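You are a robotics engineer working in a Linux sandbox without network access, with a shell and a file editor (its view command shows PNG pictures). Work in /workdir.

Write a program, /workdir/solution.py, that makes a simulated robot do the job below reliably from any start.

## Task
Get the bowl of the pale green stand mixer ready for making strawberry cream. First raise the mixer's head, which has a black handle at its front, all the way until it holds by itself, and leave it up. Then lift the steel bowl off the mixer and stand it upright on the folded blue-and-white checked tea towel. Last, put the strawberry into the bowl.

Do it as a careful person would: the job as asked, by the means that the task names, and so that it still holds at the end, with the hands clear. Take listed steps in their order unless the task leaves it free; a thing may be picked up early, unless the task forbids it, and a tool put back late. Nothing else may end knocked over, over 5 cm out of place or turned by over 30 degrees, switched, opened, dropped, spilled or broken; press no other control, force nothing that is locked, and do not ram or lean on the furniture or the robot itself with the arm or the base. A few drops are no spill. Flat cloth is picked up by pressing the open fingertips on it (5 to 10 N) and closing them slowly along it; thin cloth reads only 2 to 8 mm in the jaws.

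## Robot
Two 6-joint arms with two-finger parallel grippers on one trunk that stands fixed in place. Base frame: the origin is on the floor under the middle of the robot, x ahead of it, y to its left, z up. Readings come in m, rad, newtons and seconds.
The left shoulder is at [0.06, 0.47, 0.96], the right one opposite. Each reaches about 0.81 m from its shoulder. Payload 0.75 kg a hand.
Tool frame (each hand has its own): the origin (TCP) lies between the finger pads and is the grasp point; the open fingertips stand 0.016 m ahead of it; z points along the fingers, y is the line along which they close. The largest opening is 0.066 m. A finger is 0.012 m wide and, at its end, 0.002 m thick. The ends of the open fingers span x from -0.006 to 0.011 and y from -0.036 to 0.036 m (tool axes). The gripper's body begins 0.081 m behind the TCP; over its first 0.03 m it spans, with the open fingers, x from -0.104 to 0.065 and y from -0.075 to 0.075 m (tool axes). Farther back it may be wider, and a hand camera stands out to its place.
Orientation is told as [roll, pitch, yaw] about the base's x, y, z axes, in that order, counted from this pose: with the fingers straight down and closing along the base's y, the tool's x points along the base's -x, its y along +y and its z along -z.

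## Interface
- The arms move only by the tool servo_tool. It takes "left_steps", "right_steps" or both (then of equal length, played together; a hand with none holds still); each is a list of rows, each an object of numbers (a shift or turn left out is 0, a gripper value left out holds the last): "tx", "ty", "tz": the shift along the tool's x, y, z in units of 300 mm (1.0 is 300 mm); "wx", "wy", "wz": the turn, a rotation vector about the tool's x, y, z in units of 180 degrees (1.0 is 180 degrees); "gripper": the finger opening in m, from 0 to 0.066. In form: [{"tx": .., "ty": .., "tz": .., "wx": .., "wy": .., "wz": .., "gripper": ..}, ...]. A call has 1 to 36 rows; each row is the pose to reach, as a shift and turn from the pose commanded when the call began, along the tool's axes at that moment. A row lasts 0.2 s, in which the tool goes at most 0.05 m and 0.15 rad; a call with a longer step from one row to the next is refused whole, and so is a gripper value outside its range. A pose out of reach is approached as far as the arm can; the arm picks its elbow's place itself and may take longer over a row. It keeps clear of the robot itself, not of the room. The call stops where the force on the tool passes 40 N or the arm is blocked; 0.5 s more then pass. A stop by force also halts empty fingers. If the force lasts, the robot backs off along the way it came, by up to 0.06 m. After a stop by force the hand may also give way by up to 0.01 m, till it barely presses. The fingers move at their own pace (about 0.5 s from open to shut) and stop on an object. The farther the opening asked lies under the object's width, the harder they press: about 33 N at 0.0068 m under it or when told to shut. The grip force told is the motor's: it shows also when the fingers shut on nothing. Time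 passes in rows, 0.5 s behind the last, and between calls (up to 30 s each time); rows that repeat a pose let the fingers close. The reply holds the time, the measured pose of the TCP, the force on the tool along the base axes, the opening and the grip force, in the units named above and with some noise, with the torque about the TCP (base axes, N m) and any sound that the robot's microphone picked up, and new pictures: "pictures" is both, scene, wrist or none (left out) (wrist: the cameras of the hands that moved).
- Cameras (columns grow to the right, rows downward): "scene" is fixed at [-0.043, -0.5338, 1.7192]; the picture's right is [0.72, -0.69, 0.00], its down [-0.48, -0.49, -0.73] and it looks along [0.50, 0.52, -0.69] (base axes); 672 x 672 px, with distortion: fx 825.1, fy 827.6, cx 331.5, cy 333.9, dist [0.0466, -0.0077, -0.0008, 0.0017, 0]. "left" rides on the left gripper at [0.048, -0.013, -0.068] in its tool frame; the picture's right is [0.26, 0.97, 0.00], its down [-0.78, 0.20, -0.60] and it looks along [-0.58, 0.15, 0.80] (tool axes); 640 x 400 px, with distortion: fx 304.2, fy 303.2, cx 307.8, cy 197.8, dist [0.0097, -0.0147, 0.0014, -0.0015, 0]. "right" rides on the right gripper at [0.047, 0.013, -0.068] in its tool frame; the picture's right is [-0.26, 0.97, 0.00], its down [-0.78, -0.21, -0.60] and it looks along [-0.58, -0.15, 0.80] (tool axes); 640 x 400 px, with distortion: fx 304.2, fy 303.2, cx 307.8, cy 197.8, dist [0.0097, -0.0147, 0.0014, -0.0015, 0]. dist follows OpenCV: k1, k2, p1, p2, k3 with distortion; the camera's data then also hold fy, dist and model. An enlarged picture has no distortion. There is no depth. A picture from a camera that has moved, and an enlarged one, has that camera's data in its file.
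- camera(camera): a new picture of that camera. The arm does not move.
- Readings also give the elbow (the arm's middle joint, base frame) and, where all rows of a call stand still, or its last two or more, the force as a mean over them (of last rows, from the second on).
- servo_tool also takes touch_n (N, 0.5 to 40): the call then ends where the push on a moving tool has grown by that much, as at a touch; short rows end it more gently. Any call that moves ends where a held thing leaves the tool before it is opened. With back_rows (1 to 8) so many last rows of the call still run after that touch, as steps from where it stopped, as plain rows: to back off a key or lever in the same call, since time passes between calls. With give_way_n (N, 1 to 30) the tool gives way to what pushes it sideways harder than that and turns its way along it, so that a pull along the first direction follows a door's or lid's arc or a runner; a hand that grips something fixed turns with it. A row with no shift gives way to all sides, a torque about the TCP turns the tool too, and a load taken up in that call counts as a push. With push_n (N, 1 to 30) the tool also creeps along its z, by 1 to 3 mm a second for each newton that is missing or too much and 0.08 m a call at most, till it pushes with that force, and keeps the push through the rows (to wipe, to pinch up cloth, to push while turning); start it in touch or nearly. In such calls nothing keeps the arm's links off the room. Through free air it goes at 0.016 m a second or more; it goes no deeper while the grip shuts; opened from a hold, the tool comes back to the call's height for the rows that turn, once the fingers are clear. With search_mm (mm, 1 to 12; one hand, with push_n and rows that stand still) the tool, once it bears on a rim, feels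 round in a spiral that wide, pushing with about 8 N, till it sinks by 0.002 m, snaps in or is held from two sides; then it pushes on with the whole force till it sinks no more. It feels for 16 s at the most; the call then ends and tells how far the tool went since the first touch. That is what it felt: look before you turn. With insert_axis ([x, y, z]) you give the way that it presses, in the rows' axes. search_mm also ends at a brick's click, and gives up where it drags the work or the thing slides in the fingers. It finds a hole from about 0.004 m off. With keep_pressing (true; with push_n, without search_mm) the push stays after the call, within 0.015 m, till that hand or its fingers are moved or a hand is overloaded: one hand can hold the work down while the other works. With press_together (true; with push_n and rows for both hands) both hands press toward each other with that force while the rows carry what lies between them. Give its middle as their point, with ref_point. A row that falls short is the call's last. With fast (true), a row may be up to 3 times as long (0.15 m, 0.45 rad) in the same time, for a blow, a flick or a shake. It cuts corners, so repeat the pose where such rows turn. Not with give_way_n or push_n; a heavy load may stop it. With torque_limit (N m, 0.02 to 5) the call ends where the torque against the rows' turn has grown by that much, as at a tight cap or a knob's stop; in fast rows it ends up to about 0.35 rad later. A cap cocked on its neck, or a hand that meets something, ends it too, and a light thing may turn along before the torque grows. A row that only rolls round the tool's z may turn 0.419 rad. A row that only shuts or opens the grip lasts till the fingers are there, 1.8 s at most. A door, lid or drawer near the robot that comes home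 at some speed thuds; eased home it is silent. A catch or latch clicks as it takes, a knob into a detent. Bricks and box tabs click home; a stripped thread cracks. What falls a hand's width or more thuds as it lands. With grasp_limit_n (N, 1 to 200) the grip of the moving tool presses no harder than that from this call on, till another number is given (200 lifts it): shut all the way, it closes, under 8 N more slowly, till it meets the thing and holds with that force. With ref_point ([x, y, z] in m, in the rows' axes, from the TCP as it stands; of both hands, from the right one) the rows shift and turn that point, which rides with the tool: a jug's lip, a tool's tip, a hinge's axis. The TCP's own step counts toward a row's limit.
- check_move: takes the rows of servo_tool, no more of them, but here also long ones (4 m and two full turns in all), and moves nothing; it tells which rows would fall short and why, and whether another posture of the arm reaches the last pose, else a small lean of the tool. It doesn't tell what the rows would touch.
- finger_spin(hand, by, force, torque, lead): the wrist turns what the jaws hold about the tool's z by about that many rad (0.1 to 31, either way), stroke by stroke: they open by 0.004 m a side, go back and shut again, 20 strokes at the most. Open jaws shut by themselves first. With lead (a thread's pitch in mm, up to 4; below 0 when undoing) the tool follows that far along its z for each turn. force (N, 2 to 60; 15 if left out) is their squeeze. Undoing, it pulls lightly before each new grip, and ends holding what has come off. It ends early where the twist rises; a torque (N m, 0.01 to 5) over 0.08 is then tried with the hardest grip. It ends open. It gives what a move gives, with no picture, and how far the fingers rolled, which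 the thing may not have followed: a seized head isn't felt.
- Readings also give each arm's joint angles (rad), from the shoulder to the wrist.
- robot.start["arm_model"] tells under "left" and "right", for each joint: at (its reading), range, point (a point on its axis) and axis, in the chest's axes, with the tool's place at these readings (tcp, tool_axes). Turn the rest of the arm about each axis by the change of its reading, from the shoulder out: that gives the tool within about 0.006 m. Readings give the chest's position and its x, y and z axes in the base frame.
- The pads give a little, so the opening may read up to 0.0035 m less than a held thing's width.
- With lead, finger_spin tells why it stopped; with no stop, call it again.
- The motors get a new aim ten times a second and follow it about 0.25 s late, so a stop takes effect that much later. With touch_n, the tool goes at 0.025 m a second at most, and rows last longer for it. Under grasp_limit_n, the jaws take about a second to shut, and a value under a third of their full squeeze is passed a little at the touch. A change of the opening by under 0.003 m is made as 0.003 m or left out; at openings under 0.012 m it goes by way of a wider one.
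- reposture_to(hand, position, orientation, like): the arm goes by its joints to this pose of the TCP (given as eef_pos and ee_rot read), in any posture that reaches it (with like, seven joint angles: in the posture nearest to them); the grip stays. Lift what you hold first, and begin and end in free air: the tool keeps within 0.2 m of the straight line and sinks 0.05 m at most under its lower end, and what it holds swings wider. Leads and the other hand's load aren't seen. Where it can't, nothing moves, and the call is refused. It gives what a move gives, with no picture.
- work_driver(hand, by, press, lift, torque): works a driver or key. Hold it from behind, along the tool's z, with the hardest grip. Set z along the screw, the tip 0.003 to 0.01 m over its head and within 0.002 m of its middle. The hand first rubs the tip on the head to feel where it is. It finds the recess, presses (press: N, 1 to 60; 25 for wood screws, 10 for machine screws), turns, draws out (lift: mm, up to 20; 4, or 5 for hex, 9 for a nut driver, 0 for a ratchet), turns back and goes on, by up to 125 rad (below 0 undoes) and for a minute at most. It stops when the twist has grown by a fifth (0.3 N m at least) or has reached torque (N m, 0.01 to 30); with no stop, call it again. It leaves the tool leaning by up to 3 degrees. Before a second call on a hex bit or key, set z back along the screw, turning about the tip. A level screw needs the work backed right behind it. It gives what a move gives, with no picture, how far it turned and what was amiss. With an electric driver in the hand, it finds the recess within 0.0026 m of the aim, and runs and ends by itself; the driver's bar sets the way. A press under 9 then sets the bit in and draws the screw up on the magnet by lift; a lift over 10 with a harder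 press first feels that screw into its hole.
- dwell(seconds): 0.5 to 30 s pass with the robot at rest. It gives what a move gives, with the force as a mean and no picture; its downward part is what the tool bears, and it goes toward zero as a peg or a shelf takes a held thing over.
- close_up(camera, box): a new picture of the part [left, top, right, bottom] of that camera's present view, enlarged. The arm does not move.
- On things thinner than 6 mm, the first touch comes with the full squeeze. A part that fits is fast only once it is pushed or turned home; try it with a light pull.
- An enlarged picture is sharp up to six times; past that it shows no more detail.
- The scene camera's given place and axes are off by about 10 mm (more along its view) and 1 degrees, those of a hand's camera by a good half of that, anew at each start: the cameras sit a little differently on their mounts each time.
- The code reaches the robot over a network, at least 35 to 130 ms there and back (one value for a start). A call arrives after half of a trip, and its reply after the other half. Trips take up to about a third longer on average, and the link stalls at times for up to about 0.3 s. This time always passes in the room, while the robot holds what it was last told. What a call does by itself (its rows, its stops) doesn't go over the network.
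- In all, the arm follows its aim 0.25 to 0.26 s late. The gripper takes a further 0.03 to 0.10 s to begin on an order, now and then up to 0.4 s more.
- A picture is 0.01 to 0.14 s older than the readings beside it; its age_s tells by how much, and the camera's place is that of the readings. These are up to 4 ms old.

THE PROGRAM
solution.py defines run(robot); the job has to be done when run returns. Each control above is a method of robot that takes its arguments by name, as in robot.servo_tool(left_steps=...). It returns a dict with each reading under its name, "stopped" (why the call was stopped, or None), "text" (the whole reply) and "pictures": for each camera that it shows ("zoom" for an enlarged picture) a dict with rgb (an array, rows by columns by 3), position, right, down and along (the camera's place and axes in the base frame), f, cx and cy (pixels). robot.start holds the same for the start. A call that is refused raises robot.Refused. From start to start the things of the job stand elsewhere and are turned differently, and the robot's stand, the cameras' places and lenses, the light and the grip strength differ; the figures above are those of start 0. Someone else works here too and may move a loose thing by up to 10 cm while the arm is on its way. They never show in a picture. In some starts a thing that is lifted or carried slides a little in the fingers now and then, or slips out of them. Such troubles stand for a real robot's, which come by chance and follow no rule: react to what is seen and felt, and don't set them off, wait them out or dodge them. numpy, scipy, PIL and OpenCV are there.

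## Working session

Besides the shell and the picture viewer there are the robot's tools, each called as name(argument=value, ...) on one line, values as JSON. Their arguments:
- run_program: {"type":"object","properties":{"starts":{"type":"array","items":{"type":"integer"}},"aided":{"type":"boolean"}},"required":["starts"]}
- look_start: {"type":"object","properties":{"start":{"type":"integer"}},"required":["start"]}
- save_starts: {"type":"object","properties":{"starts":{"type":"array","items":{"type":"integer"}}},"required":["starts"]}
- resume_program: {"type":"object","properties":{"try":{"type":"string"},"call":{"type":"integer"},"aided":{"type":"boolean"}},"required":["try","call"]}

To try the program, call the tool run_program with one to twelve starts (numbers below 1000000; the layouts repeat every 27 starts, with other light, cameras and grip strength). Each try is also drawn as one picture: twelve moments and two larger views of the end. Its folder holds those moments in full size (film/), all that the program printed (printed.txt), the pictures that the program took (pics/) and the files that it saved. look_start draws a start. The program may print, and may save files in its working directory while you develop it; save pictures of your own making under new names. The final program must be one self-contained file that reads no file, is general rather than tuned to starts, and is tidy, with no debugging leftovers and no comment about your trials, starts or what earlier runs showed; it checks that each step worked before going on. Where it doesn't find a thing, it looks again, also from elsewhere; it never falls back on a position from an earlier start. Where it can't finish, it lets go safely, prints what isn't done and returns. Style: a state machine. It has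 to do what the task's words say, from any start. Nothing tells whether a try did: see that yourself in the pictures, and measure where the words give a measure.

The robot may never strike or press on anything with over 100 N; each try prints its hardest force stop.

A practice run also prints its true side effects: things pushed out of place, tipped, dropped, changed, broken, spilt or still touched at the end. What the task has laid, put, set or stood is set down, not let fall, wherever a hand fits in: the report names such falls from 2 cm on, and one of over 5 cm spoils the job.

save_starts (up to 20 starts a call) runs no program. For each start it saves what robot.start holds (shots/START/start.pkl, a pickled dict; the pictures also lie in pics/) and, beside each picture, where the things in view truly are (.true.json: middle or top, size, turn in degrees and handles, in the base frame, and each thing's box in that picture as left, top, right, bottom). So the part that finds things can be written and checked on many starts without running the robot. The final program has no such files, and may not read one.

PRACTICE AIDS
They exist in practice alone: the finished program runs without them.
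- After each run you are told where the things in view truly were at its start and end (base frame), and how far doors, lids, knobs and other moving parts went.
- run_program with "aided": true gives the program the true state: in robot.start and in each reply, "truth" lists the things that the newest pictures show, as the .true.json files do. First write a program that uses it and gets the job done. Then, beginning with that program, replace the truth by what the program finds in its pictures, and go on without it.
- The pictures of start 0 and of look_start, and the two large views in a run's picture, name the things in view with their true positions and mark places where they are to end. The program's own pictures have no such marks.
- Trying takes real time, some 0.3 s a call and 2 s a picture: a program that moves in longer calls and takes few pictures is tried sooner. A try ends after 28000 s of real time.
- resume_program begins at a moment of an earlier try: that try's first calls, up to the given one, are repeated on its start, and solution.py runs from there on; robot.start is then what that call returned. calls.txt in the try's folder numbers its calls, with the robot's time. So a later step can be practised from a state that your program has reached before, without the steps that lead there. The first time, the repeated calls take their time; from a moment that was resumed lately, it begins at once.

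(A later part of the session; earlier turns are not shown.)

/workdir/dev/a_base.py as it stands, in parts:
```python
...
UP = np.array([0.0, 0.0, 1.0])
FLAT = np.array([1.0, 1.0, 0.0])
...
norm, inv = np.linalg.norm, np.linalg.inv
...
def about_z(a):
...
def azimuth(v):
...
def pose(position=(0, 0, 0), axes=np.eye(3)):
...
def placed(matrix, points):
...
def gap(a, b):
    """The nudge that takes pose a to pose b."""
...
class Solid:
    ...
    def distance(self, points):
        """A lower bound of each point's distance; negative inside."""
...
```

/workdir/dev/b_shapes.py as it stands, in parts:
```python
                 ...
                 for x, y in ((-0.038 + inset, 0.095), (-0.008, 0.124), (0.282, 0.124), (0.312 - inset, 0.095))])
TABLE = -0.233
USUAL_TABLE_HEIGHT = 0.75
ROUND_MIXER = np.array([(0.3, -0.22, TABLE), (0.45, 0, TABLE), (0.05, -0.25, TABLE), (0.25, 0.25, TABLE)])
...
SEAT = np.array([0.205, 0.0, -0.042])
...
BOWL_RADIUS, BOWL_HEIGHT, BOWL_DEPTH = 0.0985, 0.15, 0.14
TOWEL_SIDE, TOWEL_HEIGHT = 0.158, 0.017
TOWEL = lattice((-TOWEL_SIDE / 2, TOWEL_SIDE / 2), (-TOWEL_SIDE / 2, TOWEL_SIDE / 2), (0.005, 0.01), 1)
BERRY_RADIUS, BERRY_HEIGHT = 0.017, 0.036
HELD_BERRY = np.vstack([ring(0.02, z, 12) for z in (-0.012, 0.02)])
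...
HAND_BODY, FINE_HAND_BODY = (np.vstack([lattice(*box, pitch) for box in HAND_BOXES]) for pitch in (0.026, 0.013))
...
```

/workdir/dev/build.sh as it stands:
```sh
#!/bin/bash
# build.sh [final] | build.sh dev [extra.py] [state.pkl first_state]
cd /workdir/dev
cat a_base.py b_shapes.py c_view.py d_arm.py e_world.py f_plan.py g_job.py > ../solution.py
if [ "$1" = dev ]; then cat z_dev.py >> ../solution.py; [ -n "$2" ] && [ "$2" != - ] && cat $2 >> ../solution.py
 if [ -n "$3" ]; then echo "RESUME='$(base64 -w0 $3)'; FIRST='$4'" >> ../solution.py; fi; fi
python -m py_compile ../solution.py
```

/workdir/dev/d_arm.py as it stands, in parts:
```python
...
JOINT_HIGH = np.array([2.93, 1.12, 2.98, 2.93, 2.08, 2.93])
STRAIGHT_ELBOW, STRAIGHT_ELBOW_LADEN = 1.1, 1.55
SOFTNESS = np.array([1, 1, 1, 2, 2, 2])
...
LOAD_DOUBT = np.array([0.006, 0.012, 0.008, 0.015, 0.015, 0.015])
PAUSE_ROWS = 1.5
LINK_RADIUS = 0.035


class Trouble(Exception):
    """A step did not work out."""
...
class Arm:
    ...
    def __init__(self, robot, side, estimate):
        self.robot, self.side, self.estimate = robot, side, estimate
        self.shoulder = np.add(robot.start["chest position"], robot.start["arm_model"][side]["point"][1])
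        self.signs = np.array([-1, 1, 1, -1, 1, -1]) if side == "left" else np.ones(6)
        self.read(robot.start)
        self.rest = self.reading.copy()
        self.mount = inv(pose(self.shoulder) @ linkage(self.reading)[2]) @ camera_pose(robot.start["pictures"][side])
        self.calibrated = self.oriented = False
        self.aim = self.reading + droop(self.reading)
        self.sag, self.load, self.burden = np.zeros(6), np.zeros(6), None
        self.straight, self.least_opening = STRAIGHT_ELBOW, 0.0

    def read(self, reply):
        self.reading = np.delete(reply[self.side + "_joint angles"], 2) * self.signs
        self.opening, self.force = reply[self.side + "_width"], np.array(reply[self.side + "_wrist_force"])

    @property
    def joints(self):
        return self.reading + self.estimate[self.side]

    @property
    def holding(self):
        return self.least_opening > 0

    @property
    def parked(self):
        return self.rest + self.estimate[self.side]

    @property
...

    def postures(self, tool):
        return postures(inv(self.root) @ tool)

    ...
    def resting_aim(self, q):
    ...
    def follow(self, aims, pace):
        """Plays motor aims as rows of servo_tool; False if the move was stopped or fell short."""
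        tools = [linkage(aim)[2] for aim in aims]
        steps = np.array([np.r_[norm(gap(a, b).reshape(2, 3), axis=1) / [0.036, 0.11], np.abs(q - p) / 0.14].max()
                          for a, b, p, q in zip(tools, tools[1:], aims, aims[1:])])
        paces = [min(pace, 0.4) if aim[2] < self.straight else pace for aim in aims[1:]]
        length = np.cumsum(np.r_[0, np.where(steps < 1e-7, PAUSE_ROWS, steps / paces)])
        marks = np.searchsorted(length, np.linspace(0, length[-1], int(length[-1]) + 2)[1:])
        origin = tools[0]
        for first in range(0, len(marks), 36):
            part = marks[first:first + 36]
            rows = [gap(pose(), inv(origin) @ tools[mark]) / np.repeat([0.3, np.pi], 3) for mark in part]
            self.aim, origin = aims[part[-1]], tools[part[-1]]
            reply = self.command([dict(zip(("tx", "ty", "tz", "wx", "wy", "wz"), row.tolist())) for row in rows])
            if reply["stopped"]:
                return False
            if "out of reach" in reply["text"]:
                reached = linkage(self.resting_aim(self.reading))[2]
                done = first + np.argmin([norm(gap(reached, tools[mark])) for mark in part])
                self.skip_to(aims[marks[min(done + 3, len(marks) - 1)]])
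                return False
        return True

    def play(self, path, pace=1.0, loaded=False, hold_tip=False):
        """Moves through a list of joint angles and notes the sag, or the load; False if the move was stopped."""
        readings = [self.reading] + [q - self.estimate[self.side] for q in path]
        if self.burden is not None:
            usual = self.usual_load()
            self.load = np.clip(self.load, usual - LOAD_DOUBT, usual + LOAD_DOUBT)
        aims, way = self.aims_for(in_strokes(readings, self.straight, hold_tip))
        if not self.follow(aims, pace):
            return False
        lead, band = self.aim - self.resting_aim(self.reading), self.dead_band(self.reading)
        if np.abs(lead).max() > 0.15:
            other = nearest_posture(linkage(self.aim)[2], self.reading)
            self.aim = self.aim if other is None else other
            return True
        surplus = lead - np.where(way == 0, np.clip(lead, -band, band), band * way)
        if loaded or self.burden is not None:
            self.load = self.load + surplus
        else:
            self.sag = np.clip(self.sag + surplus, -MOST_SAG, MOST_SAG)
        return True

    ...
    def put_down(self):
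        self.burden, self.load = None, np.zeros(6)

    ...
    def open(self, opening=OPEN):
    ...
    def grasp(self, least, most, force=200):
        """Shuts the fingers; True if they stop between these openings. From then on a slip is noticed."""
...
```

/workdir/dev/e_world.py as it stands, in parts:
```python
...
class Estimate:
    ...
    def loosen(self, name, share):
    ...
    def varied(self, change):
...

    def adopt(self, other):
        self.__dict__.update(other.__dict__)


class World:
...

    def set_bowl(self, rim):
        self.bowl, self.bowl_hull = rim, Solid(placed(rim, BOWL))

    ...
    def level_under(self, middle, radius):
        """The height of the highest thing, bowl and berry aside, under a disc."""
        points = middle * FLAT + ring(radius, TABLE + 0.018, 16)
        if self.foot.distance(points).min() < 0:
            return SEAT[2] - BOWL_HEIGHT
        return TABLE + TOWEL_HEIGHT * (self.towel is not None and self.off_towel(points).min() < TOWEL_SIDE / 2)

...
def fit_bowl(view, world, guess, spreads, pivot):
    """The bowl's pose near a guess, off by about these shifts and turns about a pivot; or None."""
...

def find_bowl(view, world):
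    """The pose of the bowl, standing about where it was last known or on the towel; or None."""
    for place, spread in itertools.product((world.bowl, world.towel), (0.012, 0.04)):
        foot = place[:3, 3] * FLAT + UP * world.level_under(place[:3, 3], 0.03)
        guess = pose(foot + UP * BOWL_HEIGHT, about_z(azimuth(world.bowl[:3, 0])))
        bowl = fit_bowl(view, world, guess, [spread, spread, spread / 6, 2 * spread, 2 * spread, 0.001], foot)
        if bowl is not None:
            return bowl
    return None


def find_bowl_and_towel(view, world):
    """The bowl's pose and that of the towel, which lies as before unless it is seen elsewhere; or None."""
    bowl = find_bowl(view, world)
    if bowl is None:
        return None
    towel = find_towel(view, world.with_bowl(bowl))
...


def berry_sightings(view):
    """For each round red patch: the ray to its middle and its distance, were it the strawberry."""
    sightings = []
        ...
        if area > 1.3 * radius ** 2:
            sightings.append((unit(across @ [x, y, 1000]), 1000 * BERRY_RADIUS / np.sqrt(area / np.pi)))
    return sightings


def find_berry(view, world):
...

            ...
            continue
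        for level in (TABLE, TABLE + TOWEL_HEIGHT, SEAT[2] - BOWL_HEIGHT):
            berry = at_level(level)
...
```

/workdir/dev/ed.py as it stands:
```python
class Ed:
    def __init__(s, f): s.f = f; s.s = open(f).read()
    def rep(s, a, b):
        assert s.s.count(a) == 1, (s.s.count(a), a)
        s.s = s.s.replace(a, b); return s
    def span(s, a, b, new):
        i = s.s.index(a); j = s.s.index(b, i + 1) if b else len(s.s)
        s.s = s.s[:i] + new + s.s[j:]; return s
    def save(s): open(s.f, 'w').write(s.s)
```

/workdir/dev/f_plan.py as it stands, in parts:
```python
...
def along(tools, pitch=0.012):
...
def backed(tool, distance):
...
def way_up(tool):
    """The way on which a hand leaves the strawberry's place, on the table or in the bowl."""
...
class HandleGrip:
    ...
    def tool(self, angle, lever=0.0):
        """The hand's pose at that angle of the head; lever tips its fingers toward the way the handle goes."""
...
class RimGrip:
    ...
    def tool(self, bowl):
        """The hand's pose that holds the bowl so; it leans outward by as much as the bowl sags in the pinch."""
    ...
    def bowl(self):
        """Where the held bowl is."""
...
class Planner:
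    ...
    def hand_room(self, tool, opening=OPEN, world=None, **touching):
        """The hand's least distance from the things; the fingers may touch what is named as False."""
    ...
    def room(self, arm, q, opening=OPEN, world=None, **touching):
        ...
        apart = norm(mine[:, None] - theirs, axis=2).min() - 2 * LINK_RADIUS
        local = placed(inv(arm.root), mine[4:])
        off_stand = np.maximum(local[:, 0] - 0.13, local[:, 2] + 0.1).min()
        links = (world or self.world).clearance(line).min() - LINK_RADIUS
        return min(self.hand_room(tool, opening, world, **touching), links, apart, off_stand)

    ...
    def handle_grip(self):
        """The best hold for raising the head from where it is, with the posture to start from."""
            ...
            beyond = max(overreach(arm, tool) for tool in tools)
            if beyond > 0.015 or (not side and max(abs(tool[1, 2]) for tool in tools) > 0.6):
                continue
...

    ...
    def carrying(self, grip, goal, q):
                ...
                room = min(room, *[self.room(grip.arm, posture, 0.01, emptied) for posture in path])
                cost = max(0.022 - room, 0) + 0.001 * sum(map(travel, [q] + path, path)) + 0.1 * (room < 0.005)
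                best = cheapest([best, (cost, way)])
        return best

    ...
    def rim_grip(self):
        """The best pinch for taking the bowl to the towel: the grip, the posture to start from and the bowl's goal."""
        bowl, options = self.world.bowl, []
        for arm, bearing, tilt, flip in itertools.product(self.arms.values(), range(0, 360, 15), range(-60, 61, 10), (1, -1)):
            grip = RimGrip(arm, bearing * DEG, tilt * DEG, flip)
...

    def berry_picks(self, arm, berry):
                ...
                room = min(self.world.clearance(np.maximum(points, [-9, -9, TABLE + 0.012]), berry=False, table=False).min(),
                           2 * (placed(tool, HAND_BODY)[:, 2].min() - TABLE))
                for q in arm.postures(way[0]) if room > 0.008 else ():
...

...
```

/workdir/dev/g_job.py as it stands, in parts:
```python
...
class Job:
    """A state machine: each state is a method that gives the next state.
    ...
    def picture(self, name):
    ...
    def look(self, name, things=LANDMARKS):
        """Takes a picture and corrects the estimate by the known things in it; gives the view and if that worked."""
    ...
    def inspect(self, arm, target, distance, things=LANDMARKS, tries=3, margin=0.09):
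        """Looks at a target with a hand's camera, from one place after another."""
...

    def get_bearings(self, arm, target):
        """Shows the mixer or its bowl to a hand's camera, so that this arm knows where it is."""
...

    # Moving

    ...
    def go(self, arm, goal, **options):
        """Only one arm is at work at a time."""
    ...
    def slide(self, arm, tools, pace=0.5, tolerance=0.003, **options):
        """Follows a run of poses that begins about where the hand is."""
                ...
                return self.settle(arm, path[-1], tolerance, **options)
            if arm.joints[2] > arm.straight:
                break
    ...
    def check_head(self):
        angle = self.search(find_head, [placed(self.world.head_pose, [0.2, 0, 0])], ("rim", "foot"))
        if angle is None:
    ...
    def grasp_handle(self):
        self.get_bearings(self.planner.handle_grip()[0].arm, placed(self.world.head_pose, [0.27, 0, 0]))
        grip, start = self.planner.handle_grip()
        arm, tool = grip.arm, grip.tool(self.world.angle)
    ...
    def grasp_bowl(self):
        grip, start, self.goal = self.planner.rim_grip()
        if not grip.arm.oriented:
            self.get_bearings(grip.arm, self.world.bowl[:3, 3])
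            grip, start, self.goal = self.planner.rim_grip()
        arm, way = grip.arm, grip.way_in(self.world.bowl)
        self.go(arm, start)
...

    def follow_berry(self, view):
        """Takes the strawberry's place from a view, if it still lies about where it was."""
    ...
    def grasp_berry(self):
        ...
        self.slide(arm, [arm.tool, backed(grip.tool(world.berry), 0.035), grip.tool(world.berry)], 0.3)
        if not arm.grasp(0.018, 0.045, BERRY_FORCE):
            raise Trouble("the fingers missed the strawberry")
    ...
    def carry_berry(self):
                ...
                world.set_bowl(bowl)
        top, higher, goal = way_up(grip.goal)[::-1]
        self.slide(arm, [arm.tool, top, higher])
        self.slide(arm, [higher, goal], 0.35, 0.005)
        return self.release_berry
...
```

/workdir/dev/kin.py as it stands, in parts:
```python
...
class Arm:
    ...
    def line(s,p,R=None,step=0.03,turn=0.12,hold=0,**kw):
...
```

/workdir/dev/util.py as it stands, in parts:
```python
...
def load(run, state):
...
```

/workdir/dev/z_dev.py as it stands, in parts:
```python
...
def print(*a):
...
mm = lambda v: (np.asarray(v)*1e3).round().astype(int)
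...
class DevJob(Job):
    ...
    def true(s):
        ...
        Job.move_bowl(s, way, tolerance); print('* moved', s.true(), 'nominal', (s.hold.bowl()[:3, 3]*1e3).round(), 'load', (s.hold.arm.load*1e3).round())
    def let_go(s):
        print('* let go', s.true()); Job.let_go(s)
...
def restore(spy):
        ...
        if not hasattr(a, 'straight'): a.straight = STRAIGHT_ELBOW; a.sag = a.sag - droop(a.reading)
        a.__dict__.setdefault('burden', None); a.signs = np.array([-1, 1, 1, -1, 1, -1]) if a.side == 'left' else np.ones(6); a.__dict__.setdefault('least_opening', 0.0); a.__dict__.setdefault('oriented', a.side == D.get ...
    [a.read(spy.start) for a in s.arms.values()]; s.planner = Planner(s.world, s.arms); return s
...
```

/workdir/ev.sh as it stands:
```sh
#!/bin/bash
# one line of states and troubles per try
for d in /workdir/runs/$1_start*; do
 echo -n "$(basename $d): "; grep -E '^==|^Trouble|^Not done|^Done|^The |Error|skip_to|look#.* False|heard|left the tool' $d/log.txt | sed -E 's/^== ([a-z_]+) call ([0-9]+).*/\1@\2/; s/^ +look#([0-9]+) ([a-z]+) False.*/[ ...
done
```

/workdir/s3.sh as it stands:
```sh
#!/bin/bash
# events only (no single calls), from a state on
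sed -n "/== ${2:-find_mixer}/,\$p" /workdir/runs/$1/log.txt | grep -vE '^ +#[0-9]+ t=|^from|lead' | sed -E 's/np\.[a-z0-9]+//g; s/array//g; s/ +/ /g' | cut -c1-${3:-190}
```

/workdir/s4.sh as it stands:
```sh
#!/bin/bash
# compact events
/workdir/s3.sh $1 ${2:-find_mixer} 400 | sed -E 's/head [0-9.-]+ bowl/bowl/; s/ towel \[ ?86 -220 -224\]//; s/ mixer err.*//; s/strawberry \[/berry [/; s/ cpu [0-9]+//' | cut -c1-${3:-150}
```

```bash
cd /workdir/dev; cat > /tmp/e.py <<'EOF'
import sys; sys.path.insert(0,'/workdir/dev')
from ed import Ed
e=Ed('d_arm.py')
e.rep('''LINK_RADIUS = 0.035
''','''LINK_RADIUS = 0.035
STAND_FRONT, STAND_TOP = 0.115, -0.11
''')
e.rep('self.sag, self.load, self.burden = np.zeros(6), np.zeros(6), None','self.sag, self.load, self.burden, self.overloaded = np.zeros(6), np.zeros(6), None, False')
e.rep('''    def postures(self, tool):
''','''    def off_stand(self, points):
        """How far points keep from the platform that carries the arms."""
        x, _, z = placed(inv(self.root), points).T
        return np.maximum(x - STAND_FRONT, z - STAND_TOP).min()

    def postures(self, tool):
''')
e.rep('''            if "out of reach" in reply["text"]:
''','''            if "would meet" in reply["text"]:
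                self.aim = self.resting_aim(self.reading)
                raise Trouble(f"the {self.side} arm came too near the robot itself")
            if "out of reach" in reply["text"]:
''')
e.rep('''            self.load = np.clip(self.load, usual - LOAD_DOUBT, usual + LOAD_DOUBT)
''','''            self.overloaded |= self.load[1] < usual[1] - 1.5 * LOAD_DOUBT[1]
            self.load = np.clip(self.load, usual - LOAD_DOUBT, usual + LOAD_DOUBT)
        if self.overloaded:  # The elbow takes over what the shoulder cannot raise.
            readings = [q + max(self.reading[1] - q[1], 0) * np.array([0, 1, -1, 0, 0, 0]) for q in readings]
''')
e.rep('self.burden, self.load = None, np.zeros(6)','self.burden, self.load, self.overloaded = None, np.zeros(6), False')
e.save()

e=Ed('f_plan.py')
e.rep('''        local = placed(inv(arm.root), mine[4:])
        off_stand = np.maximum(local[:, 0] - 0.13, local[:, 2] + 0.1).min()
''','''        off_stand = min(arm.off_stand(line[4:]) - 0.02, arm.off_stand(placed(tool, HAND_BODY)))
''')
e.rep('if beyond > 0.015 or','if beyond > 0.035 or')
e.rep('''range(0, 360, 15), range(-60, 61, 10), (1, -1))''','''range(0, 360, 15), range(-50, 51, 10), (1, -1))''')
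e.rep('''                cost = max(0.022 - room, 0) + 0.001 * sum(map(travel, [q] + path, path)) + 0.1 * (room < 0.005)
''','''                shoulder_rise = q[1] - min(posture[1] for posture in path)
                cost = (max(0.022 - room, 0) + 0.1 * (room < 0.005) + 0.1 * shoulder_rise
                        + 0.001 * sum(map(travel, [q] + path, path)))
''')
e.rep('''                           2 * (placed(tool, HAND_BODY)[:, 2].min() - TABLE))''','''                           2 * (placed(tool, HAND_BODY)[:, 2].min() - TABLE), arm.off_stand(points) - 0.01)''')
e.save()

e=Ed('e_world.py')
e.rep('''    def adopt(self, other):''','''    def correct(self, miss, doubt):
        """Takes in that the number miss(estimate) is zero, to within doubt."""
        slope = np.array([miss(self.varied(d)) - miss(self) for d in np.eye(len(self.x)) * 1e-4]) * 1e4
        gain = self.cover @ slope / (slope @ self.cover @ slope + doubt ** 2)
        self.adopt(self.varied(-gain * miss(self)))
        self.cover = self.cover - np.outer(gain, slope @ self.cover)

    def adopt(self, other):''')
e.rep('''1000 * BERRY_RADIUS / np.sqrt(area / np.pi)''','''1000 * np.sqrt(BERRY_AREA / area)''')
e.save()
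e=Ed('b_shapes.py')
e.rep('BERRY_RADIUS, BERRY_HEIGHT = 0.017, 0.036','BERRY_RADIUS, BERRY_HEIGHT, BERRY_AREA = 0.017, 0.036, 0.000846')
e.save()

e=Ed('g_job.py')
e.span('''    def get_bearings(''','''    # Moving''','''    def get_bearings(self, arm, *targets):
        """Shows the mixer or its bowl to a hand's camera, so that this arm knows where it is."""
        if not any([any(seen for _, seen in self.inspect(arm, target, 0.3)) for target in targets]):
            raise Trouble(f"the {arm.side} hand's camera does not make out the mixer")
        arm.oriented = True

    def plan(self, planning):
        """A plan that begins with a grip, made anew if that grip's arm first has to get its bearings."""
        plan = planning()
        if plan[0].arm.oriented:
            return plan
        self.get_bearings(plan[0].arm, self.world.head_front, self.world.bowl[:3, 3])
        return self.plan(planning)

''')
e.rep('[placed(self.world.head_pose, [0.2, 0, 0])]','[self.world.head_front]')
e.rep('''        self.get_bearings(self.planner.handle_grip()[0].arm, placed(self.world.head_pose, [0.27, 0, 0]))
''','''        self.get_bearings(self.planner.handle_grip()[0].arm, self.world.head_front)
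''')
e.span('''        grip, start, self.goal = self.planner.rim_grip()
        if not''','''        arm, way = grip.arm''','''        grip, start, self.goal = self.plan(self.planner.rim_grip)
''')
e.span('''    def follow_berry(''','''        if not arm.grasp(0.018''','''    def follow_berry(self, arm):
        """Takes the strawberry's place from a hand's camera; its size there also tells how high the hand is."""
        view, camera = self.view(arm.side)
        known = self.world.berry
        spots = [view.eye + ray * distance for ray, distance in berry_sightings(view)]
        spot = min(spots, key=lambda spot: norm(spot - known), default=None)
        if spot is None or norm(spot - known) > 0.05:
            raise Trouble("the strawberry is not where it was")
        sighted = placed(inv(view.camera), spot)
        self.estimate.loosen(arm.side, 0.2)
        self.estimate.correct(lambda estimate: placed(camera(estimate), sighted)[2] - known[2], 0.002)
        self.world.berry = placed(camera(self.estimate), sighted) * FLAT + known[2] * UP

    def grasp_berry(self):
        grip, start = self.plan(self.planner.berry_grip)
        arm, world = grip.arm, self.world
        self.go(arm, start)
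        self.look(arm.side)
        self.follow_berry(arm)
        if self.planner.hand_room(grip.tool(world.berry), berry=False, table=False) < 0:
            raise Trouble("the strawberry lies too near something else for this grip")
        self.hold = grip
        self.slide(arm, [arm.tool, backed(grip.tool(world.berry), 0.045)])
        self.follow_berry(arm)
        self.slide(arm, [arm.tool, backed(grip.tool(world.berry), 0.035), grip.tool(world.berry)], 0.3)
''')
e.save()
e=Ed('e_world.py')
e.rep('''    def set_bowl(self, rim):''','''    @property
    def head_front(self):
        return placed(self.head_pose, [0.25, 0, 0])

    def set_bowl(self, rim):''')
e.save()
e=Ed('z_dev.py')
e.rep('''    def let_go(s):''','''    def follow_berry(s, arm):
        b = arm.tool
        try: Job.follow_berry(s, arm)
        finally: print('* follow', mm(s.world.berry), 'shift', mm(gap(b, arm.tool)[:3]))
    def let_go(s):''')
e.rep("a.__dict__.setdefault('burden', None);","a.__dict__.setdefault('burden', None); a.__dict__.setdefault('overloaded', False);")
e.save()
EOF
python /tmp/e.py; ./build.sh dev
```

```text
(no output)
```

run_program(starts=[41,44,45,46,49,51], aided=true)

```text
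start 41: the program ran to its end; ended at 417 s after 130 calls; force stops 1, the hardest at 40 N; side effects: none; picture: runs/040_start41/film.png
truly, at the start (base frame, m): stand mixer head middle [0.708, -0.056, 1.036], turned to -0.0 degrees (shut 0.0, open 50.0); mixer bowl middle [0.663, -0.126, 0.866], turned -45.0 degrees; folded tea towel middle [0.58, 0.127, 0.758], turned -45.0 degrees; hulled strawberry middle [0.489, -0.037, 0.768], turned 125.0 degrees
truly, at the end (base frame, m): stand mixer head middle [0.767, 0.003, 1.111], turned to 49.2 degrees (shut 0.0, open 50.0); mixer bowl middle [0.584, 0.107, 0.842], turned -15.0 degrees; folded tea towel middle [0.58, 0.127, 0.758], turned -45.0 degrees; hulled strawberry middle [0.588, 0.094, 0.791], turned 116.0 degrees
truly, parts that move: stand mixer head turns from 0 (shut) to 50 (open) degrees: -0 at the start, -0 to 49.2 on the way, 49.2 at the end; stand mixer beater turns from 0 (shut) to 180 (open) degrees: 0 at the start, 0 to 0.1 on the way, 0.1 at the end

start 44: the program ran to its end; ended at 424 s after 120 calls; force stops 0; side effects: none; picture: runs/040_start44/film.png
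truly, at the start (base frame, m): stand mixer head middle [0.708, -0.056, 1.036], turned to -0.0 degrees (shut 0.0, open 50.0); mixer bowl middle [0.663, -0.126, 0.866], turned -45.0 degrees; folded tea towel middle [0.58, 0.127, 0.758], turned -45.0 degrees; hulled strawberry middle [0.422, -0.12, 0.768], turned 143.0 degrees
truly, at the end (base frame, m): stand mixer head middle [0.768, 0.004, 1.111], turned to 49.8 degrees (shut 0.0, open 50.0); mixer bowl middle [0.594, 0.108, 0.842], turned -19.0 degrees; folded tea towel middle [0.58, 0.127, 0.758], turned -45.0 degrees; hulled strawberry middle [0.572, 0.116, 0.787], turned -78.0 degrees
truly, parts that move: stand mixer head turns from 0 (shut) to 50 (open) degrees: -0 at the start, -0 to 50 on the way, 49.8 at the end; stand mixer beater turns from 0 (shut) to 180 (open) degrees: 0 at the start, 0 to 0.1 on the way, 0.1 at the end

start 45: the program ran to its end; ended at 359 s after 125 calls; force stops 0; side effects: none; picture: runs/040_start45/film.png
truly, at the start (base frame, m): stand mixer head middle [0.672, -0.091, 1.036], turned to -0.0 degrees (shut 0.0, open 50.0); mixer bowl middle [0.628, -0.161, 0.866], turned -45.0 degrees; folded tea towel middle [0.544, 0.092, 0.758], turned -45.0 degrees; hulled strawberry middle [0.38, -0.095, 0.768], turned -38.0 degrees
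truly, at the end (base frame, m): stand mixer head middle [0.732, -0.031, 1.112], turned to 49.9 degrees (shut 0.0, open 50.0); mixer bowl middle [0.561, 0.092, 0.842], turned -21.0 degrees; folded tea towel middle [0.545, 0.092, 0.758], turned -45.0 degrees; hulled strawberry middle [0.569, 0.085, 0.791], turned -20.0 degrees
truly, parts that move: stand mixer head turns from 0 (shut) to 50 (open) degrees: -0 at the start, -0 to 49.9 on the way, 49.9 at the end; stand mixer beater turns from 0 (shut) to 180 (open) degrees: 0 at the start, 0 to 0 on the way, 0 at the end

start 46: the program ran to its end; ended at 224 s after 93 calls; force stops 0; side effects: none; picture: runs/040_start46/film.png
truly, at the start (base frame, m): stand mixer head middle [0.637, -0.056, 1.036], turned to -0.0 degrees (shut 0.0, open 50.0); mixer bowl middle [0.593, -0.126, 0.866], turned -45.0 degrees; folded tea towel middle [0.509, 0.127, 0.758], turned -45.0 degrees; hulled strawberry middle [0.262, -0.131, 0.768], turned -6.0 degrees
truly, at the end (base frame, m): stand mixer head middle [0.697, 0.004, 1.111], turned to 49.6 degrees (shut 0.0, open 50.0); mixer bowl middle [0.529, 0.128, 0.842], turned -19.0 degrees; folded tea towel middle [0.509, 0.127, 0.758], turned -45.0 degrees; hulled strawberry middle [0.517, 0.106, 0.791], turned 41.0 degrees
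truly, parts that move: stand mixer head turns from 0 (shut) to 50 (open) degrees: -0 at the start, -0 to 49.6 on the way, 49.6 at the end; stand mixer beater turns from 0 (shut) to 180 (open) degrees: 0 at the start, 0 to 0 on the way, 0 at the end; stand mixer speed dial turns from 0 (shut) to 120 (open) degrees: 0 at the start, 0 to 0 on the way, 0 at the end

start 49: the program ran to its end; ended at 489 s after 163 calls; force stops 3, the hardest at 40 N; side effects: none; picture: runs/040_start49/film.png
truly, at the start (base frame, m): stand mixer head middle [0.708, -0.056, 1.036], turned to -0.0 degrees (shut 0.0, open 50.0); mixer bowl middle [0.663, -0.126, 0.866], turned -45.0 degrees; folded tea towel middle [0.58, 0.127, 0.758], turned -45.0 degrees; hulled strawberry middle [0.363, -0.097, 0.768], turned 25.0 degrees
truly, at the end (base frame, m): stand mixer head middle [0.767, 0.003, 1.111], turned to 49.1 degrees (shut 0.0, open 50.0); mixer bowl middle [0.601, 0.126, 0.842], turned -3.0 degrees; folded tea towel middle [0.58, 0.127, 0.758], turned -45.0 degrees; hulled strawberry middle [0.579, 0.109, 0.787], turned -102.0 degrees
truly, parts that move: stand mixer head turns from 0 (shut) to 50 (open) degrees: -0 at the start, -0 to 49.1 on the way, 49.1 at the end; stand mixer beater turns from 0 (shut) to 180 (open) degrees: 0 at the start, 0 to 0.1 on the way, 0.1 at the end

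start 51: the program ran to its end; ended at 504 s after 169 calls; force stops 0; side effects: none; picture: runs/040_start51/film.png
truly, at the start (base frame, m): stand mixer head middle [0.708, -0.056, 1.036], turned to -0.0 degrees (shut 0.0, open 50.0); mixer bowl middle [0.663, -0.126, 0.866], turned -45.0 degrees; folded tea towel middle [0.58, 0.127, 0.758], turned -45.0 degrees; hulled strawberry middle [0.46, -0.136, 0.768], turned -81.0 degrees
truly, at the end (base frame, m): stand mixer head middle [0.768, 0.004, 1.111], turned to 49.7 degrees (shut 0.0, open 50.0); mixer bowl middle [0.604, 0.121, 0.842], turned 1.0 degrees; folded tea towel middle [0.58, 0.127, 0.758], turned -45.0 degrees; hulled strawberry middle [0.61, 0.107, 0.791], turned -83.0 degrees
truly, parts that move: stand mixer head turns from 0 (shut) to 50 (open) degrees: -0 at the start, -0 to 49.7 on the way, 49.7 at the end; stand mixer beater turns from 0 (shut) to 180 (open) degrees: 0 at the start, 0 to 0.1 on the way, 0.1 at the end
```

```bash
cd /workdir; ./ev.sh 040 400
```

```text
040_start41: grasp_handle@0 grasp_bowl@48 carry_bowl@54 grasp_berry@88 * skip_to None carry_berry@105 Done. 

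040_start44: grasp_handle@0 grasp_bowl@48 carry_bowl@54 grasp_berry@78 [no fit left#89] carry_berry@95 Done. 

040_start45: grasp_handle@0 grasp_bowl@37 carry_bowl@43 grasp_berry@62 [no fit left#72] Trouble: the strawberry is not where it was. recover@73 grasp_berry@80 [no fit right#82] carry_berry@87 grasp_berry@95 [no fit left#98] carry_berry@103 Done. 

040_start46: grasp_handle@0 grasp_bowl@37 carry_bowl@44 grasp_berry@64 * skip_to None [no fit left#74] carry_berry@79 [no fit left#82] Done. 

040_start49: grasp_handle@0 grasp_bowl@46 carry_bowl@52 [#58 'stopped in row 3: the held thing left the tool'] Trouble: the right hand lost its hold. recover@58 [no fit scene#63] grasp_bowl@65 [no fit right#67] Trouble: the bowl's rim is not where it was. recover@67 grasp_bowl@70 carry_bowl@76 [no fit scene#99] grasp_bowl@100 * skip_to None carry_bowl@117 grasp_berry@131 [no fit left#133] carry_berry@138 Done.

040_start51: grasp_handle@0 grasp_bowl@49 carry_bowl@55 grasp_bowl@84 carry_bowl@99 [no fit scene#116] grasp_berry@120 carry_berry@127 grasp_berry@140 [no fit left#143] carry_berry@148 Done. 
```

```bash
cd /workdir; ./s4.sh 040_start49 grasp_bowl 130 | sed -E 's/ berry \[[^]]*\]//; s/ load.*//' | grep -vE "find_head|find_towel None|check_head" | head -42; sed -n '/== carry_bowl call 52/,/== recover/p' runs/040_start49/log.txt | grep "^ *#" | cut -c1-140; for s in 41 44 51; do ./s4.sh 040_start$s grasp_bowl | grep -E "rim_grip|moved|let go bowl" | head -5 | sed -E 's/berry \[[^]]*\]//'; done
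```

```text
== grasp_bowl call 46 bowl [ 205 0 -116] tilt 0 yaw 0 foot 0.79
* rim_grip right 285 50 -1 0 [ 106 -215 -66] 30
 look#48 right True rim:15/20 foot:12/19 shift [ 1. -2. -0.9] [-0.1 -0.4 0.2] |z| 0.6
== carry_bowl call 52 bowl [ 209 -5 -114] tilt 2 yaw -2 foot 0.787
* moved bowl [ 203 -3 -103] tilt 2 yaw -5 foot 0.799 nominal [196. 1. -23.]
Trouble: the right hand lost its hold.
== recover call 58 bowl [ 184 -98 -122] tilt 0 yaw 6 foot 0.785
* let go bowl [ 184 -98 -122] tilt 0 yaw 6 foot 0.785
 look#63 scene False rim:12/90 foot:16/22 shift [ 0.5 -0.3 0.1] [-0. -0. -0.] |z| 0.3
== check_bowl call 63 bowl [ 184 -98 -122] tilt 0 yaw 6 foot 0.785
 look#64 scene True head:84/88 handle:40/40 foot:16/22 shift [ 0.7 -0.5 -0.1] [-0. -0. 0.] |z| 0.2
* find_towel (([ 79, -220]), 0)
 look#65 scene True head:82/88 handle:40/40 foot:15/22 shift [ 0.5 -0.3 -0. ] [-0. -0. 0.] |z| 0.2
* fit_bowl mid [ 180 -101 -117] foot [ 179 -101 -192] tilt 0.2
* find_towel (([ 79, -220]), 0)
== grasp_bowl call 65 bowl [ 184 -98 -122] tilt 0 yaw 6 foot 0.785
* rim_grip right 285 50 -1 0 [ 107 -215 -66] 28
 look#67 right False rim:4/27 foot:1/9 shift [0. 0. 0.] [0. 0. 0.] |z| 1.1
Trouble: the bowl's rim is not where it was.
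== recover call 67 bowl [ 184 -98 -122] tilt 0 yaw 6 foot 0.785
 look#68 scene True rim:83/90 foot:16/16 shift [ 0.1 -0.5 -0.2] [ 0. -0. 0.] |z| 0.1
== check_bowl call 68 bowl [ 184 -98 -122] tilt 0 yaw 6 foot 0.785
 look#69 scene True head:87/89 handle:40/40 foot:15/16 shift [ 0.4 -0.3 -0.1] [ 0. -0. 0.] |z| 0.1
* find_towel (([ 79, -220]), 0)
 look#70 scene True head:83/89 handle:40/40 foot:16/16 shift [ 0.4 -0.3 -0.1] [ 0. -0. 0.] |z| 0.1
* fit_bowl mid [ 180 -101 -117] foot [ 180 -102 -192] tilt 0.4
* find_towel (([ 79, -220]), 0)
== grasp_bowl call 70 bowl [ 184 -98 -122] tilt 0 yaw 6 foot 0.785
* rim_grip right 285 50 -1 0 [ 107 -215 -66] 28
 look#72 right True rim:21/26 foot:1/9 shift [-4.2 -4.9 4.2] [ 0. 0.5 -0.2] |z| 2.1
== carry_bowl call 76 bowl [ 188 -102 -121] tilt 1 yaw 5 foot 0.784
* moved bowl [ 174 -99 -105] tilt 5 yaw 6 foot 0.791 nominal [ 172. -101. -22.]
* moved bowl [ 108 -214 -109] tilt 5 yaw 22 foot 0.787 nominal [ 108. -214. -19.]
== aim_bowl call 88 bowl [ 108 -214 -109] tilt 5 yaw 22 foot 0.787
 look#89 scene True head:82/88 handle:40/40 foot:14/18 shift [ 0.2 -0.1 -0.3] [-0. -0. -0.] |z| 0.2
* fit_bowl mid [ 99 -225 -97] foot [ 93 -230 -172] tilt 5.8
* find_towel (([ 84, -221]), 0)
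* moved bowl [ 115 -207 -129] tilt 2 yaw 30 foot 0.774 nominal [ 110. -216. -45.]
== stand_bowl call 90 bowl [ 115 -207 -129] tilt 2 yaw 30 foot 0.774
* let go bowl [ 116 -211 -135] tilt 6 yaw 29 foot 0.758
 look#99 scene False rim:23/90 foot:15/20 shift [-1.5 -0.2 -0.8] [-0.1 -0. -0.2] |z| 1.0
== check_bowl call 99 bowl [ 113 -204 -140] tilt 0 yaw 26 foot 0.767
   #53 t=154 r rows=23 F=[18.2, 11.8, -7.6] w=0.0091 g=32.8 p [212 -95 -62] q [ 0.65  0.67  1.28 -2.84 -0.31 -0.7 ]
   #54 t=156 r rows=5 F=[10.4, 6.6, -20.0] w=0.0103 g=32.9 p [205 -94 -47] q [ 0.65  0.67  1.24 -2.86 -0.33 -0.68]
   #55 t=157 r rows=2 F=[14.0, 10.6, -14.6] w=0.0103 g=33.2 p [203 -93 -44] q [ 0.65  0.67  1.24 -2.86 -0.31 -0.68]
   #56 t=158 r rows=2 F=[16.9, 14.5, -15.3] w=0.0103 g=32.9 p [203 -94 -43] q [ 0.65  0.67  1.24 -2.85 -0.31 -0.69]
   #57 t=162 r rows=16 F=[6.1, 5.1, -18.0] w=0.0099 g=33.0 p [ 207 -176  -57] q [ 0.75  0.67  1.28 -2.6  -0.33 -1.  ]
   #58 t=164 r rows=3 F=[-0.7, 0.7, 0.2] w=0.0 g=25.3 ['stopped in row 3: the held thing left the tool']
* rim_grip right 285 50 -1 0 [ 104 -217 -66] 30
* moved bowl [204 4 -98] tilt 1 yaw -7 foot 0.807  nominal [197. 3. -24.] load [ 2. -33. -0. -4. 14. -28.]
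* moved bowl [ 111 -216 -87] tilt 1 yaw 24 foot 0.819  nominal [ 102. -219. -9.] load [ -2. -22. 3. -17. 11. -1.]
* moved bowl [ 111 -214 -110] tilt 1 yaw 29 foot 0.794  nominal [ 103. -218. -33.] load [ 1. -6. 5. -19. 12. -2.]
* let go bowl [ 110 -215 -140] tilt 1 yaw 30 foot 0.765 
* rim_grip right 300 50 -1 0 [ 104 -218 -66] 15
* moved bowl [ 194 -2 -106] tilt 7 yaw 2 foot 0.783  nominal [203. 1. -21.] load [ 2. -36. -10. -7. -8. -14.]
* moved bowl [ 97 -223 -101] tilt 8 yaw 17 foot 0.786  nominal [ 104. -219. -17.] load [ -0. -20. -11. -14. -9. -9.]
* moved bowl [ 103 -216 -115] tilt 2 yaw 26 foot 0.788  nominal [ 108. -215. -37.] load [ 3. -24. 3. -11. -19. -16.]
* let go bowl [ 102 -214 -138] tilt 3 yaw 25 foot 0.761 
* rim_grip right 285 50 -1 0 [ 107 -216 -66] 30
* moved bowl [ 191 -5 -113] tilt 8 yaw 2 foot 0.774  nominal [199. -5. -29.] load [ -5. -28. -4. 11. 16. -28.]
* moved bowl [ 92 -224 -107] tilt 10 yaw 36 foot 0.777  nominal [ 107. -217. -20.] load [ -1. -26. -8. -4. 9. -27.]
* moved bowl [ 104 -209 -123] tilt 1 yaw 46 foot 0.782  nominal [ 104. -216. -45.] load [ -0. -31. 5. 8. 22. -35.]
* let go bowl [ 103 -210 -138] tilt 2 yaw 45 foot 0.764 
```

```bash
cd /workdir; for s in 41 44 45 46 49 51; do echo start $s; ./s4.sh 040_start$s check_berry 130 | grep -E "follow|berry_grip|look#[0-9]+ (left|right)|carry_berry|release_berry" | sed -E 's/bowl \[.*berry \[/[/; s/ \[[-0-9. ]*\] \[[-0-9. ]*\]$//; s/handle:0\/0 //' | uniq | head -11; done
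```

```text
start 41
* berry_grip left tilt 50 goal [ 83 -186 -173] 31
 look#95 left True head:102/119 handle:24/40 foot:11/13 rim:37/37 shift [-2.3 -9.4 2.8] [-0.6 -3.8 1.4] |z| 1.7
 look#97 left True head:0/0 foot:8/11 rim:76/83 shift [ 2.4 0.2 -2.2] [ 0.4 -0.7 -0.8] |z| 1.4
* berry_grip left tilt 50 goal [ 99 -186 -173] 24
 look#100 left True head:21/28 foot:5/29 rim:14/17 shift [ 3.5 -2. -1.9] [-0.2 -0.1 -0.8] |z| 1.0
* follow [ 267 -178 -215] shift [ 0 -1 -3]
* follow [ 267 -177 -215] shift [0 0 0]
== carry_berry call 105 [ 267 -168 -214]
 look#109 left True head:31/34 foot:7/12 rim:28/34 shift [-2.2 0.7 0.2] [ 0.2 -0.2 0.4] |z| 0.7
== release_berry call 116 [ 100 -182 -182]
 look#126 left True head:0/0 foot:4/4 rim:48/50 shift [0.7 0.3 1.7] [ 0.2 -0.1 -0.1] |z| 1.0
start 44
* berry_grip left tilt 40 goal [ 95 -180 -173] 24
 look#84 left True head:89/112 handle:25/40 foot:13/18 rim:35/39 shift [ 3.5 -5.9 7.8] [ 1.5 -9.5 1.6] |z| 3.1
 look#86 left True head:0/0 foot:6/11 rim:81/83 shift [ 2.2 1. -1.5] [ 0.4 -0.4 -0.4] |z| 1.2
* berry_grip left tilt 40 goal [ 95 -172 -173] 31
 look#89 left False head:0/0 foot:4/18 rim:0/0 shift [0. 0. 0.] [0. 0. 0.] |z| 0.2
* follow [ 375 -158 -215] shift [0 0 1]
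* follow [ 375 -155 -215] shift [0 0 0]
== carry_berry call 95 [ 376 -158 -214]
 look#100 left True head:21/22 foot:2/5 rim:22/22 shift [-1.7 0.2 -0.5] [ 0.1 -0.3 0.5] |z| 0.7
== release_berry call 107 [ 93 -175 -180]
 look#116 left True head:0/0 foot:1/5 rim:46/49 shift [0.2 0.2 1.1] [ 0.2 -0.1 -0.1] |z| 0.6
start 45
* berry_grip left tilt 40 goal [ 71 -200 -173] 24
 look#67 left True head:70/117 handle:30/40 foot:24/30 rim:28/29 shift [ 0.4 -1.9 1. ] [1.2 0.2 0.9] |z| 1.0
 look#70 left True head:0/0 foot:2/9 rim:79/87 shift [ 4.4 -0.9 0.2] [ 0.4 -1.1 -1.2] |z| 1.6
* berry_grip left tilt 40 goal [ 63 -192 -173] 31
 look#72 left False head:0/0 foot:4/4 rim:0/0 shift [0. 0. 0.] [0. 0. 0.] |z| 0.2
* follow [ 344 -204 -215] shift [0 0 0]
 look#80 right True head:0/0 foot:20/30 rim:36/46 shift [ 0.1 0.1 -0.6] [-0. 0. 0.1] |z| 0.3
* berry_grip right tilt 15 goal [ 326 -202 -207] 15
 look#82 right False head:0/0 foot:10/20 rim:0/0 shift [0. 0. 0.] [0. 0. 0.] |z| 0.3
* follow [ 405 -149 -215] shift [-1 0 5]
* follow [ 407 -148 -215] shift [ 1 0 -1]
start 46
* berry_grip left tilt 50 goal [ 103 -189 -173] 24
 look#69 left True head:64/119 handle:14/23 foot:17/30 rim:24/33 shift [ 3.6 2.8 -11. ] [-1.5 2.1 -0.6] |z| 0.9
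 look#71 left True head:0/0 foot:3/8 rim:75/90 shift [ 1.7 -1.4 1.8] [-0. -0.4 -0.4] |z| 1.1
* berry_grip left tilt 50 goal [ 103 -189 -173] 24
 look#74 left False head:0/0 foot:0/0 rim:0/0 shift [0. 0. 0.] [0. 0. 0.] |z| 0.0
* follow [ 448 -212 -215] shift [0 1 1]
* follow [ 446 -212 -215] shift [0 0 0]
== carry_berry call 79 [ 442 -211 -214]
 look#82 left False head:0/0 foot:0/0 rim:12/14 shift [0. 0. 0.] [0. 0. 0.] |z| 0.6
== release_berry call 85 [ 98 -190 -178]
 look#90 left True head:0/0 foot:1/2 rim:39/46 shift [1.3 0.7 1.5] [ 0.3 -0. 0. ] |z| 0.5
start 49
* berry_grip left tilt 40 goal [ 78 -188 -173] 24
 look#133 left False head:0/0 foot:0/0 rim:0/0 shift [0. 0. 0.] [0. 0. 0.] |z| 0.0
* follow [ 400 -216 -215] shift [0 3 8]
* follow [ 400 -218 -215] shift [0 0 0]
== carry_berry call 138 [ 398 -216 -214]
 look#143 left True head:26/35 foot:4/6 rim:15/17 shift [ 1.2 -2. -5.1] [-1.3 -0.8 0.3] |z| 2.4
== release_berry call 150 [ 77 -186 -171]
 look#159 left True head:0/0 foot:4/6 rim:46/46 shift [-0.7 0.4 -0.8] [-0.1 0.2 0.1] |z| 0.7
start 51
* berry_grip right tilt 30 goal [ 287 -187 -207] 30
 look#122 right True head:5/7 foot:19/22 rim:0/0 shift [-0.8 1.2 1.6] [-0.1 0.3 -0.2] |z| 0.9
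* follow [ 363 -124 -215] shift [ 1 0 -2]
* follow [ 364 -125 -215] shift [ 1 0 -2]
== carry_berry call 127 [ 356 -119 -214]
== release_berry call 132 [ 278 -182 -210]
 look#140 right True head:7/15 foot:18/28 rim:43/45 shift [-1.1 0.7 0.3] [ 0. 0.3 -0. ] |z| 0.4
* berry_grip left tilt 40 goal [ 78 -181 -173] 24
 look#143 left False head:1/3 foot:5/32 rim:10/10 shift [0. 0. 0.] [0. 0. 0.] |z| 0.9
* follow [ 280 -191 -215] shift [ 0 0 -1]
* follow [ 280 -190 -215] shift [0 0 0]
```

```bash
cd /workdir/dev; cat > /tmp/e.py <<'EOF'
import sys; sys.path.insert(0,'/workdir/dev')
from ed import Ed
e=Ed('d_arm.py')
e.rep('STRAIGHT_ELBOW, STRAIGHT_ELBOW_LADEN = 1.1, 1.55','STRAIGHT_ELBOW, STRAIGHT_ELBOW_LADEN, STRAIGHT_ELBOW_SINKING = 1.1, 1.55, 0.9')
e.save()
e=Ed('g_job.py')
e.rep('if arm.joints[2] > arm.straight:','if arm.joints[2] > max(arm.straight, STRAIGHT_ELBOW):')
e.rep('''        top, higher, goal = way_up(grip.goal)[::-1]
''','''        top, higher, goal = way_up(grip.goal)[::-1]
        arm.straight = STRAIGHT_ELBOW_SINKING
''')
e.rep('self.slide(arm, [arm.tool, top, higher])','self.slide(arm, [arm.tool, top, higher], tolerance=0.008)')
e.save()
e=Ed('b_shapes.py')
e.rep('''TABLE = -0.233
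''','''TABLE, FOOT_TOP, SEAT_TOP, SEAT_RADIUS = -0.233, -0.197, -0.192, 0.05
''')
e.save()
e=Ed('e_world.py')
e.rep('''        if self.foot.distance(points).min() < 0:
            return SEAT[2] - BOWL_HEIGHT
''','''        if self.foot.distance(points).min() < 0:
            return SEAT_TOP if norm((middle - SEAT) * FLAT) < SEAT_RADIUS + radius else FOOT_TOP
''')
e.rep('for level in (TABLE, TABLE + TOWEL_HEIGHT, SEAT[2] - BOWL_HEIGHT):','for level in (TABLE, TABLE + TOWEL_HEIGHT, FOOT_TOP, SEAT_TOP):')
e.span('''def find_bowl(view''','''def find_bowl_and_towel''','''def find_bowl(view, world):
    """The pose of the bowl, standing or leaning about where it was last known or on the towel; or None."""
    for (shift, tilt), place in itertools.product(((0.012, 0.024), (0.04, 0.08), (0.04, 0.25)), (world.bowl, world.towel)):
        foot = place[:3, 3] * FLAT + UP * world.level_under(place[:3, 3], 0.03)
        guess = pose(foot + UP * BOWL_HEIGHT, about_z(azimuth(world.bowl[:3, 0])))
        bowl = fit_bowl(view, world, guess, [shift, shift, shift / 6, tilt, tilt, 0.001], foot)
        if bowl is not None:
            return bowl
    return None


''')
e.save()
EOF
python /tmp/e.py; cat > x13.py <<'EOF'
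# rehearsal: the bowl is let go where its middle passes DROP_Y
DROP_Y = -0.135
_mb = DevJob.move_bowl
def mb(s, way, tolerance):
    if getattr(s, 'dropped', False) or way[-1][1, 3] > DROP_Y: return _mb(s, way, tolerance)
    s.dropped = True
    fine = along(way, 0.005); k = next(i for i, b in enumerate(fine) if b[1, 3] < DROP_Y)
    _mb(s, [b for b in way if b[1, 3] > DROP_Y] + [fine[k]], 0.01)
    s.hold.arm.open(0.036); s.robot.dwell(seconds=1); s.picture('scene'); print('* dropped', s.true())
    raise Trouble('rehearsed slip')
DevJob.move_bowl = mb
EOF
ls ../runs/040_start46/state_044*; ./build.sh dev x13.py ../runs/040_start46/state_044_carry_bowl.pkl carry_bowl
```

```text
../runs/040_start46/state_044_carry_bowl.pkl
```

resume_program(try="040_start46", call=44, aided=true)

```text
start 46: the program ran to its end; ended at 155 s after 35 calls; force stops 0; side effects: mixer bowl tipped; picture: runs/041_start46/film.png
truly, at the start (base frame, m): stand mixer head middle [0.637, -0.056, 1.036], turned to -0.0 degrees (shut 0.0, open 50.0); mixer bowl middle [0.593, -0.126, 0.866], turned -45.0 degrees; folded tea towel middle [0.509, 0.127, 0.758], turned -45.0 degrees; hulled strawberry middle [0.262, -0.131, 0.768], turned -6.0 degrees
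truly, at the end (base frame, m): stand mixer head middle [0.697, 0.004, 1.111], turned to 49.6 degrees (shut 0.0, open 50.0); mixer bowl middle [0.429, 0.032, 0.844], turned -12.0 degrees; folded tea towel middle [0.509, 0.128, 0.758], turned -45.0 degrees; hulled strawberry middle [0.262, -0.131, 0.768], turned -6.0 degrees
truly, parts that move: stand mixer head turns from 0 (shut) to 50 (open) degrees: -0 at the start, -0 to 49.6 on the way, 49.6 at the end; stand mixer beater turns from 0 (shut) to 180 (open) degrees: 0 at the start, 0 to 0 on the way, 0 at the end; stand mixer speed dial turns from 0 (shut) to 120 (open) degrees: 0 at the start, 0 to 0 on the way, 0 at the end
```

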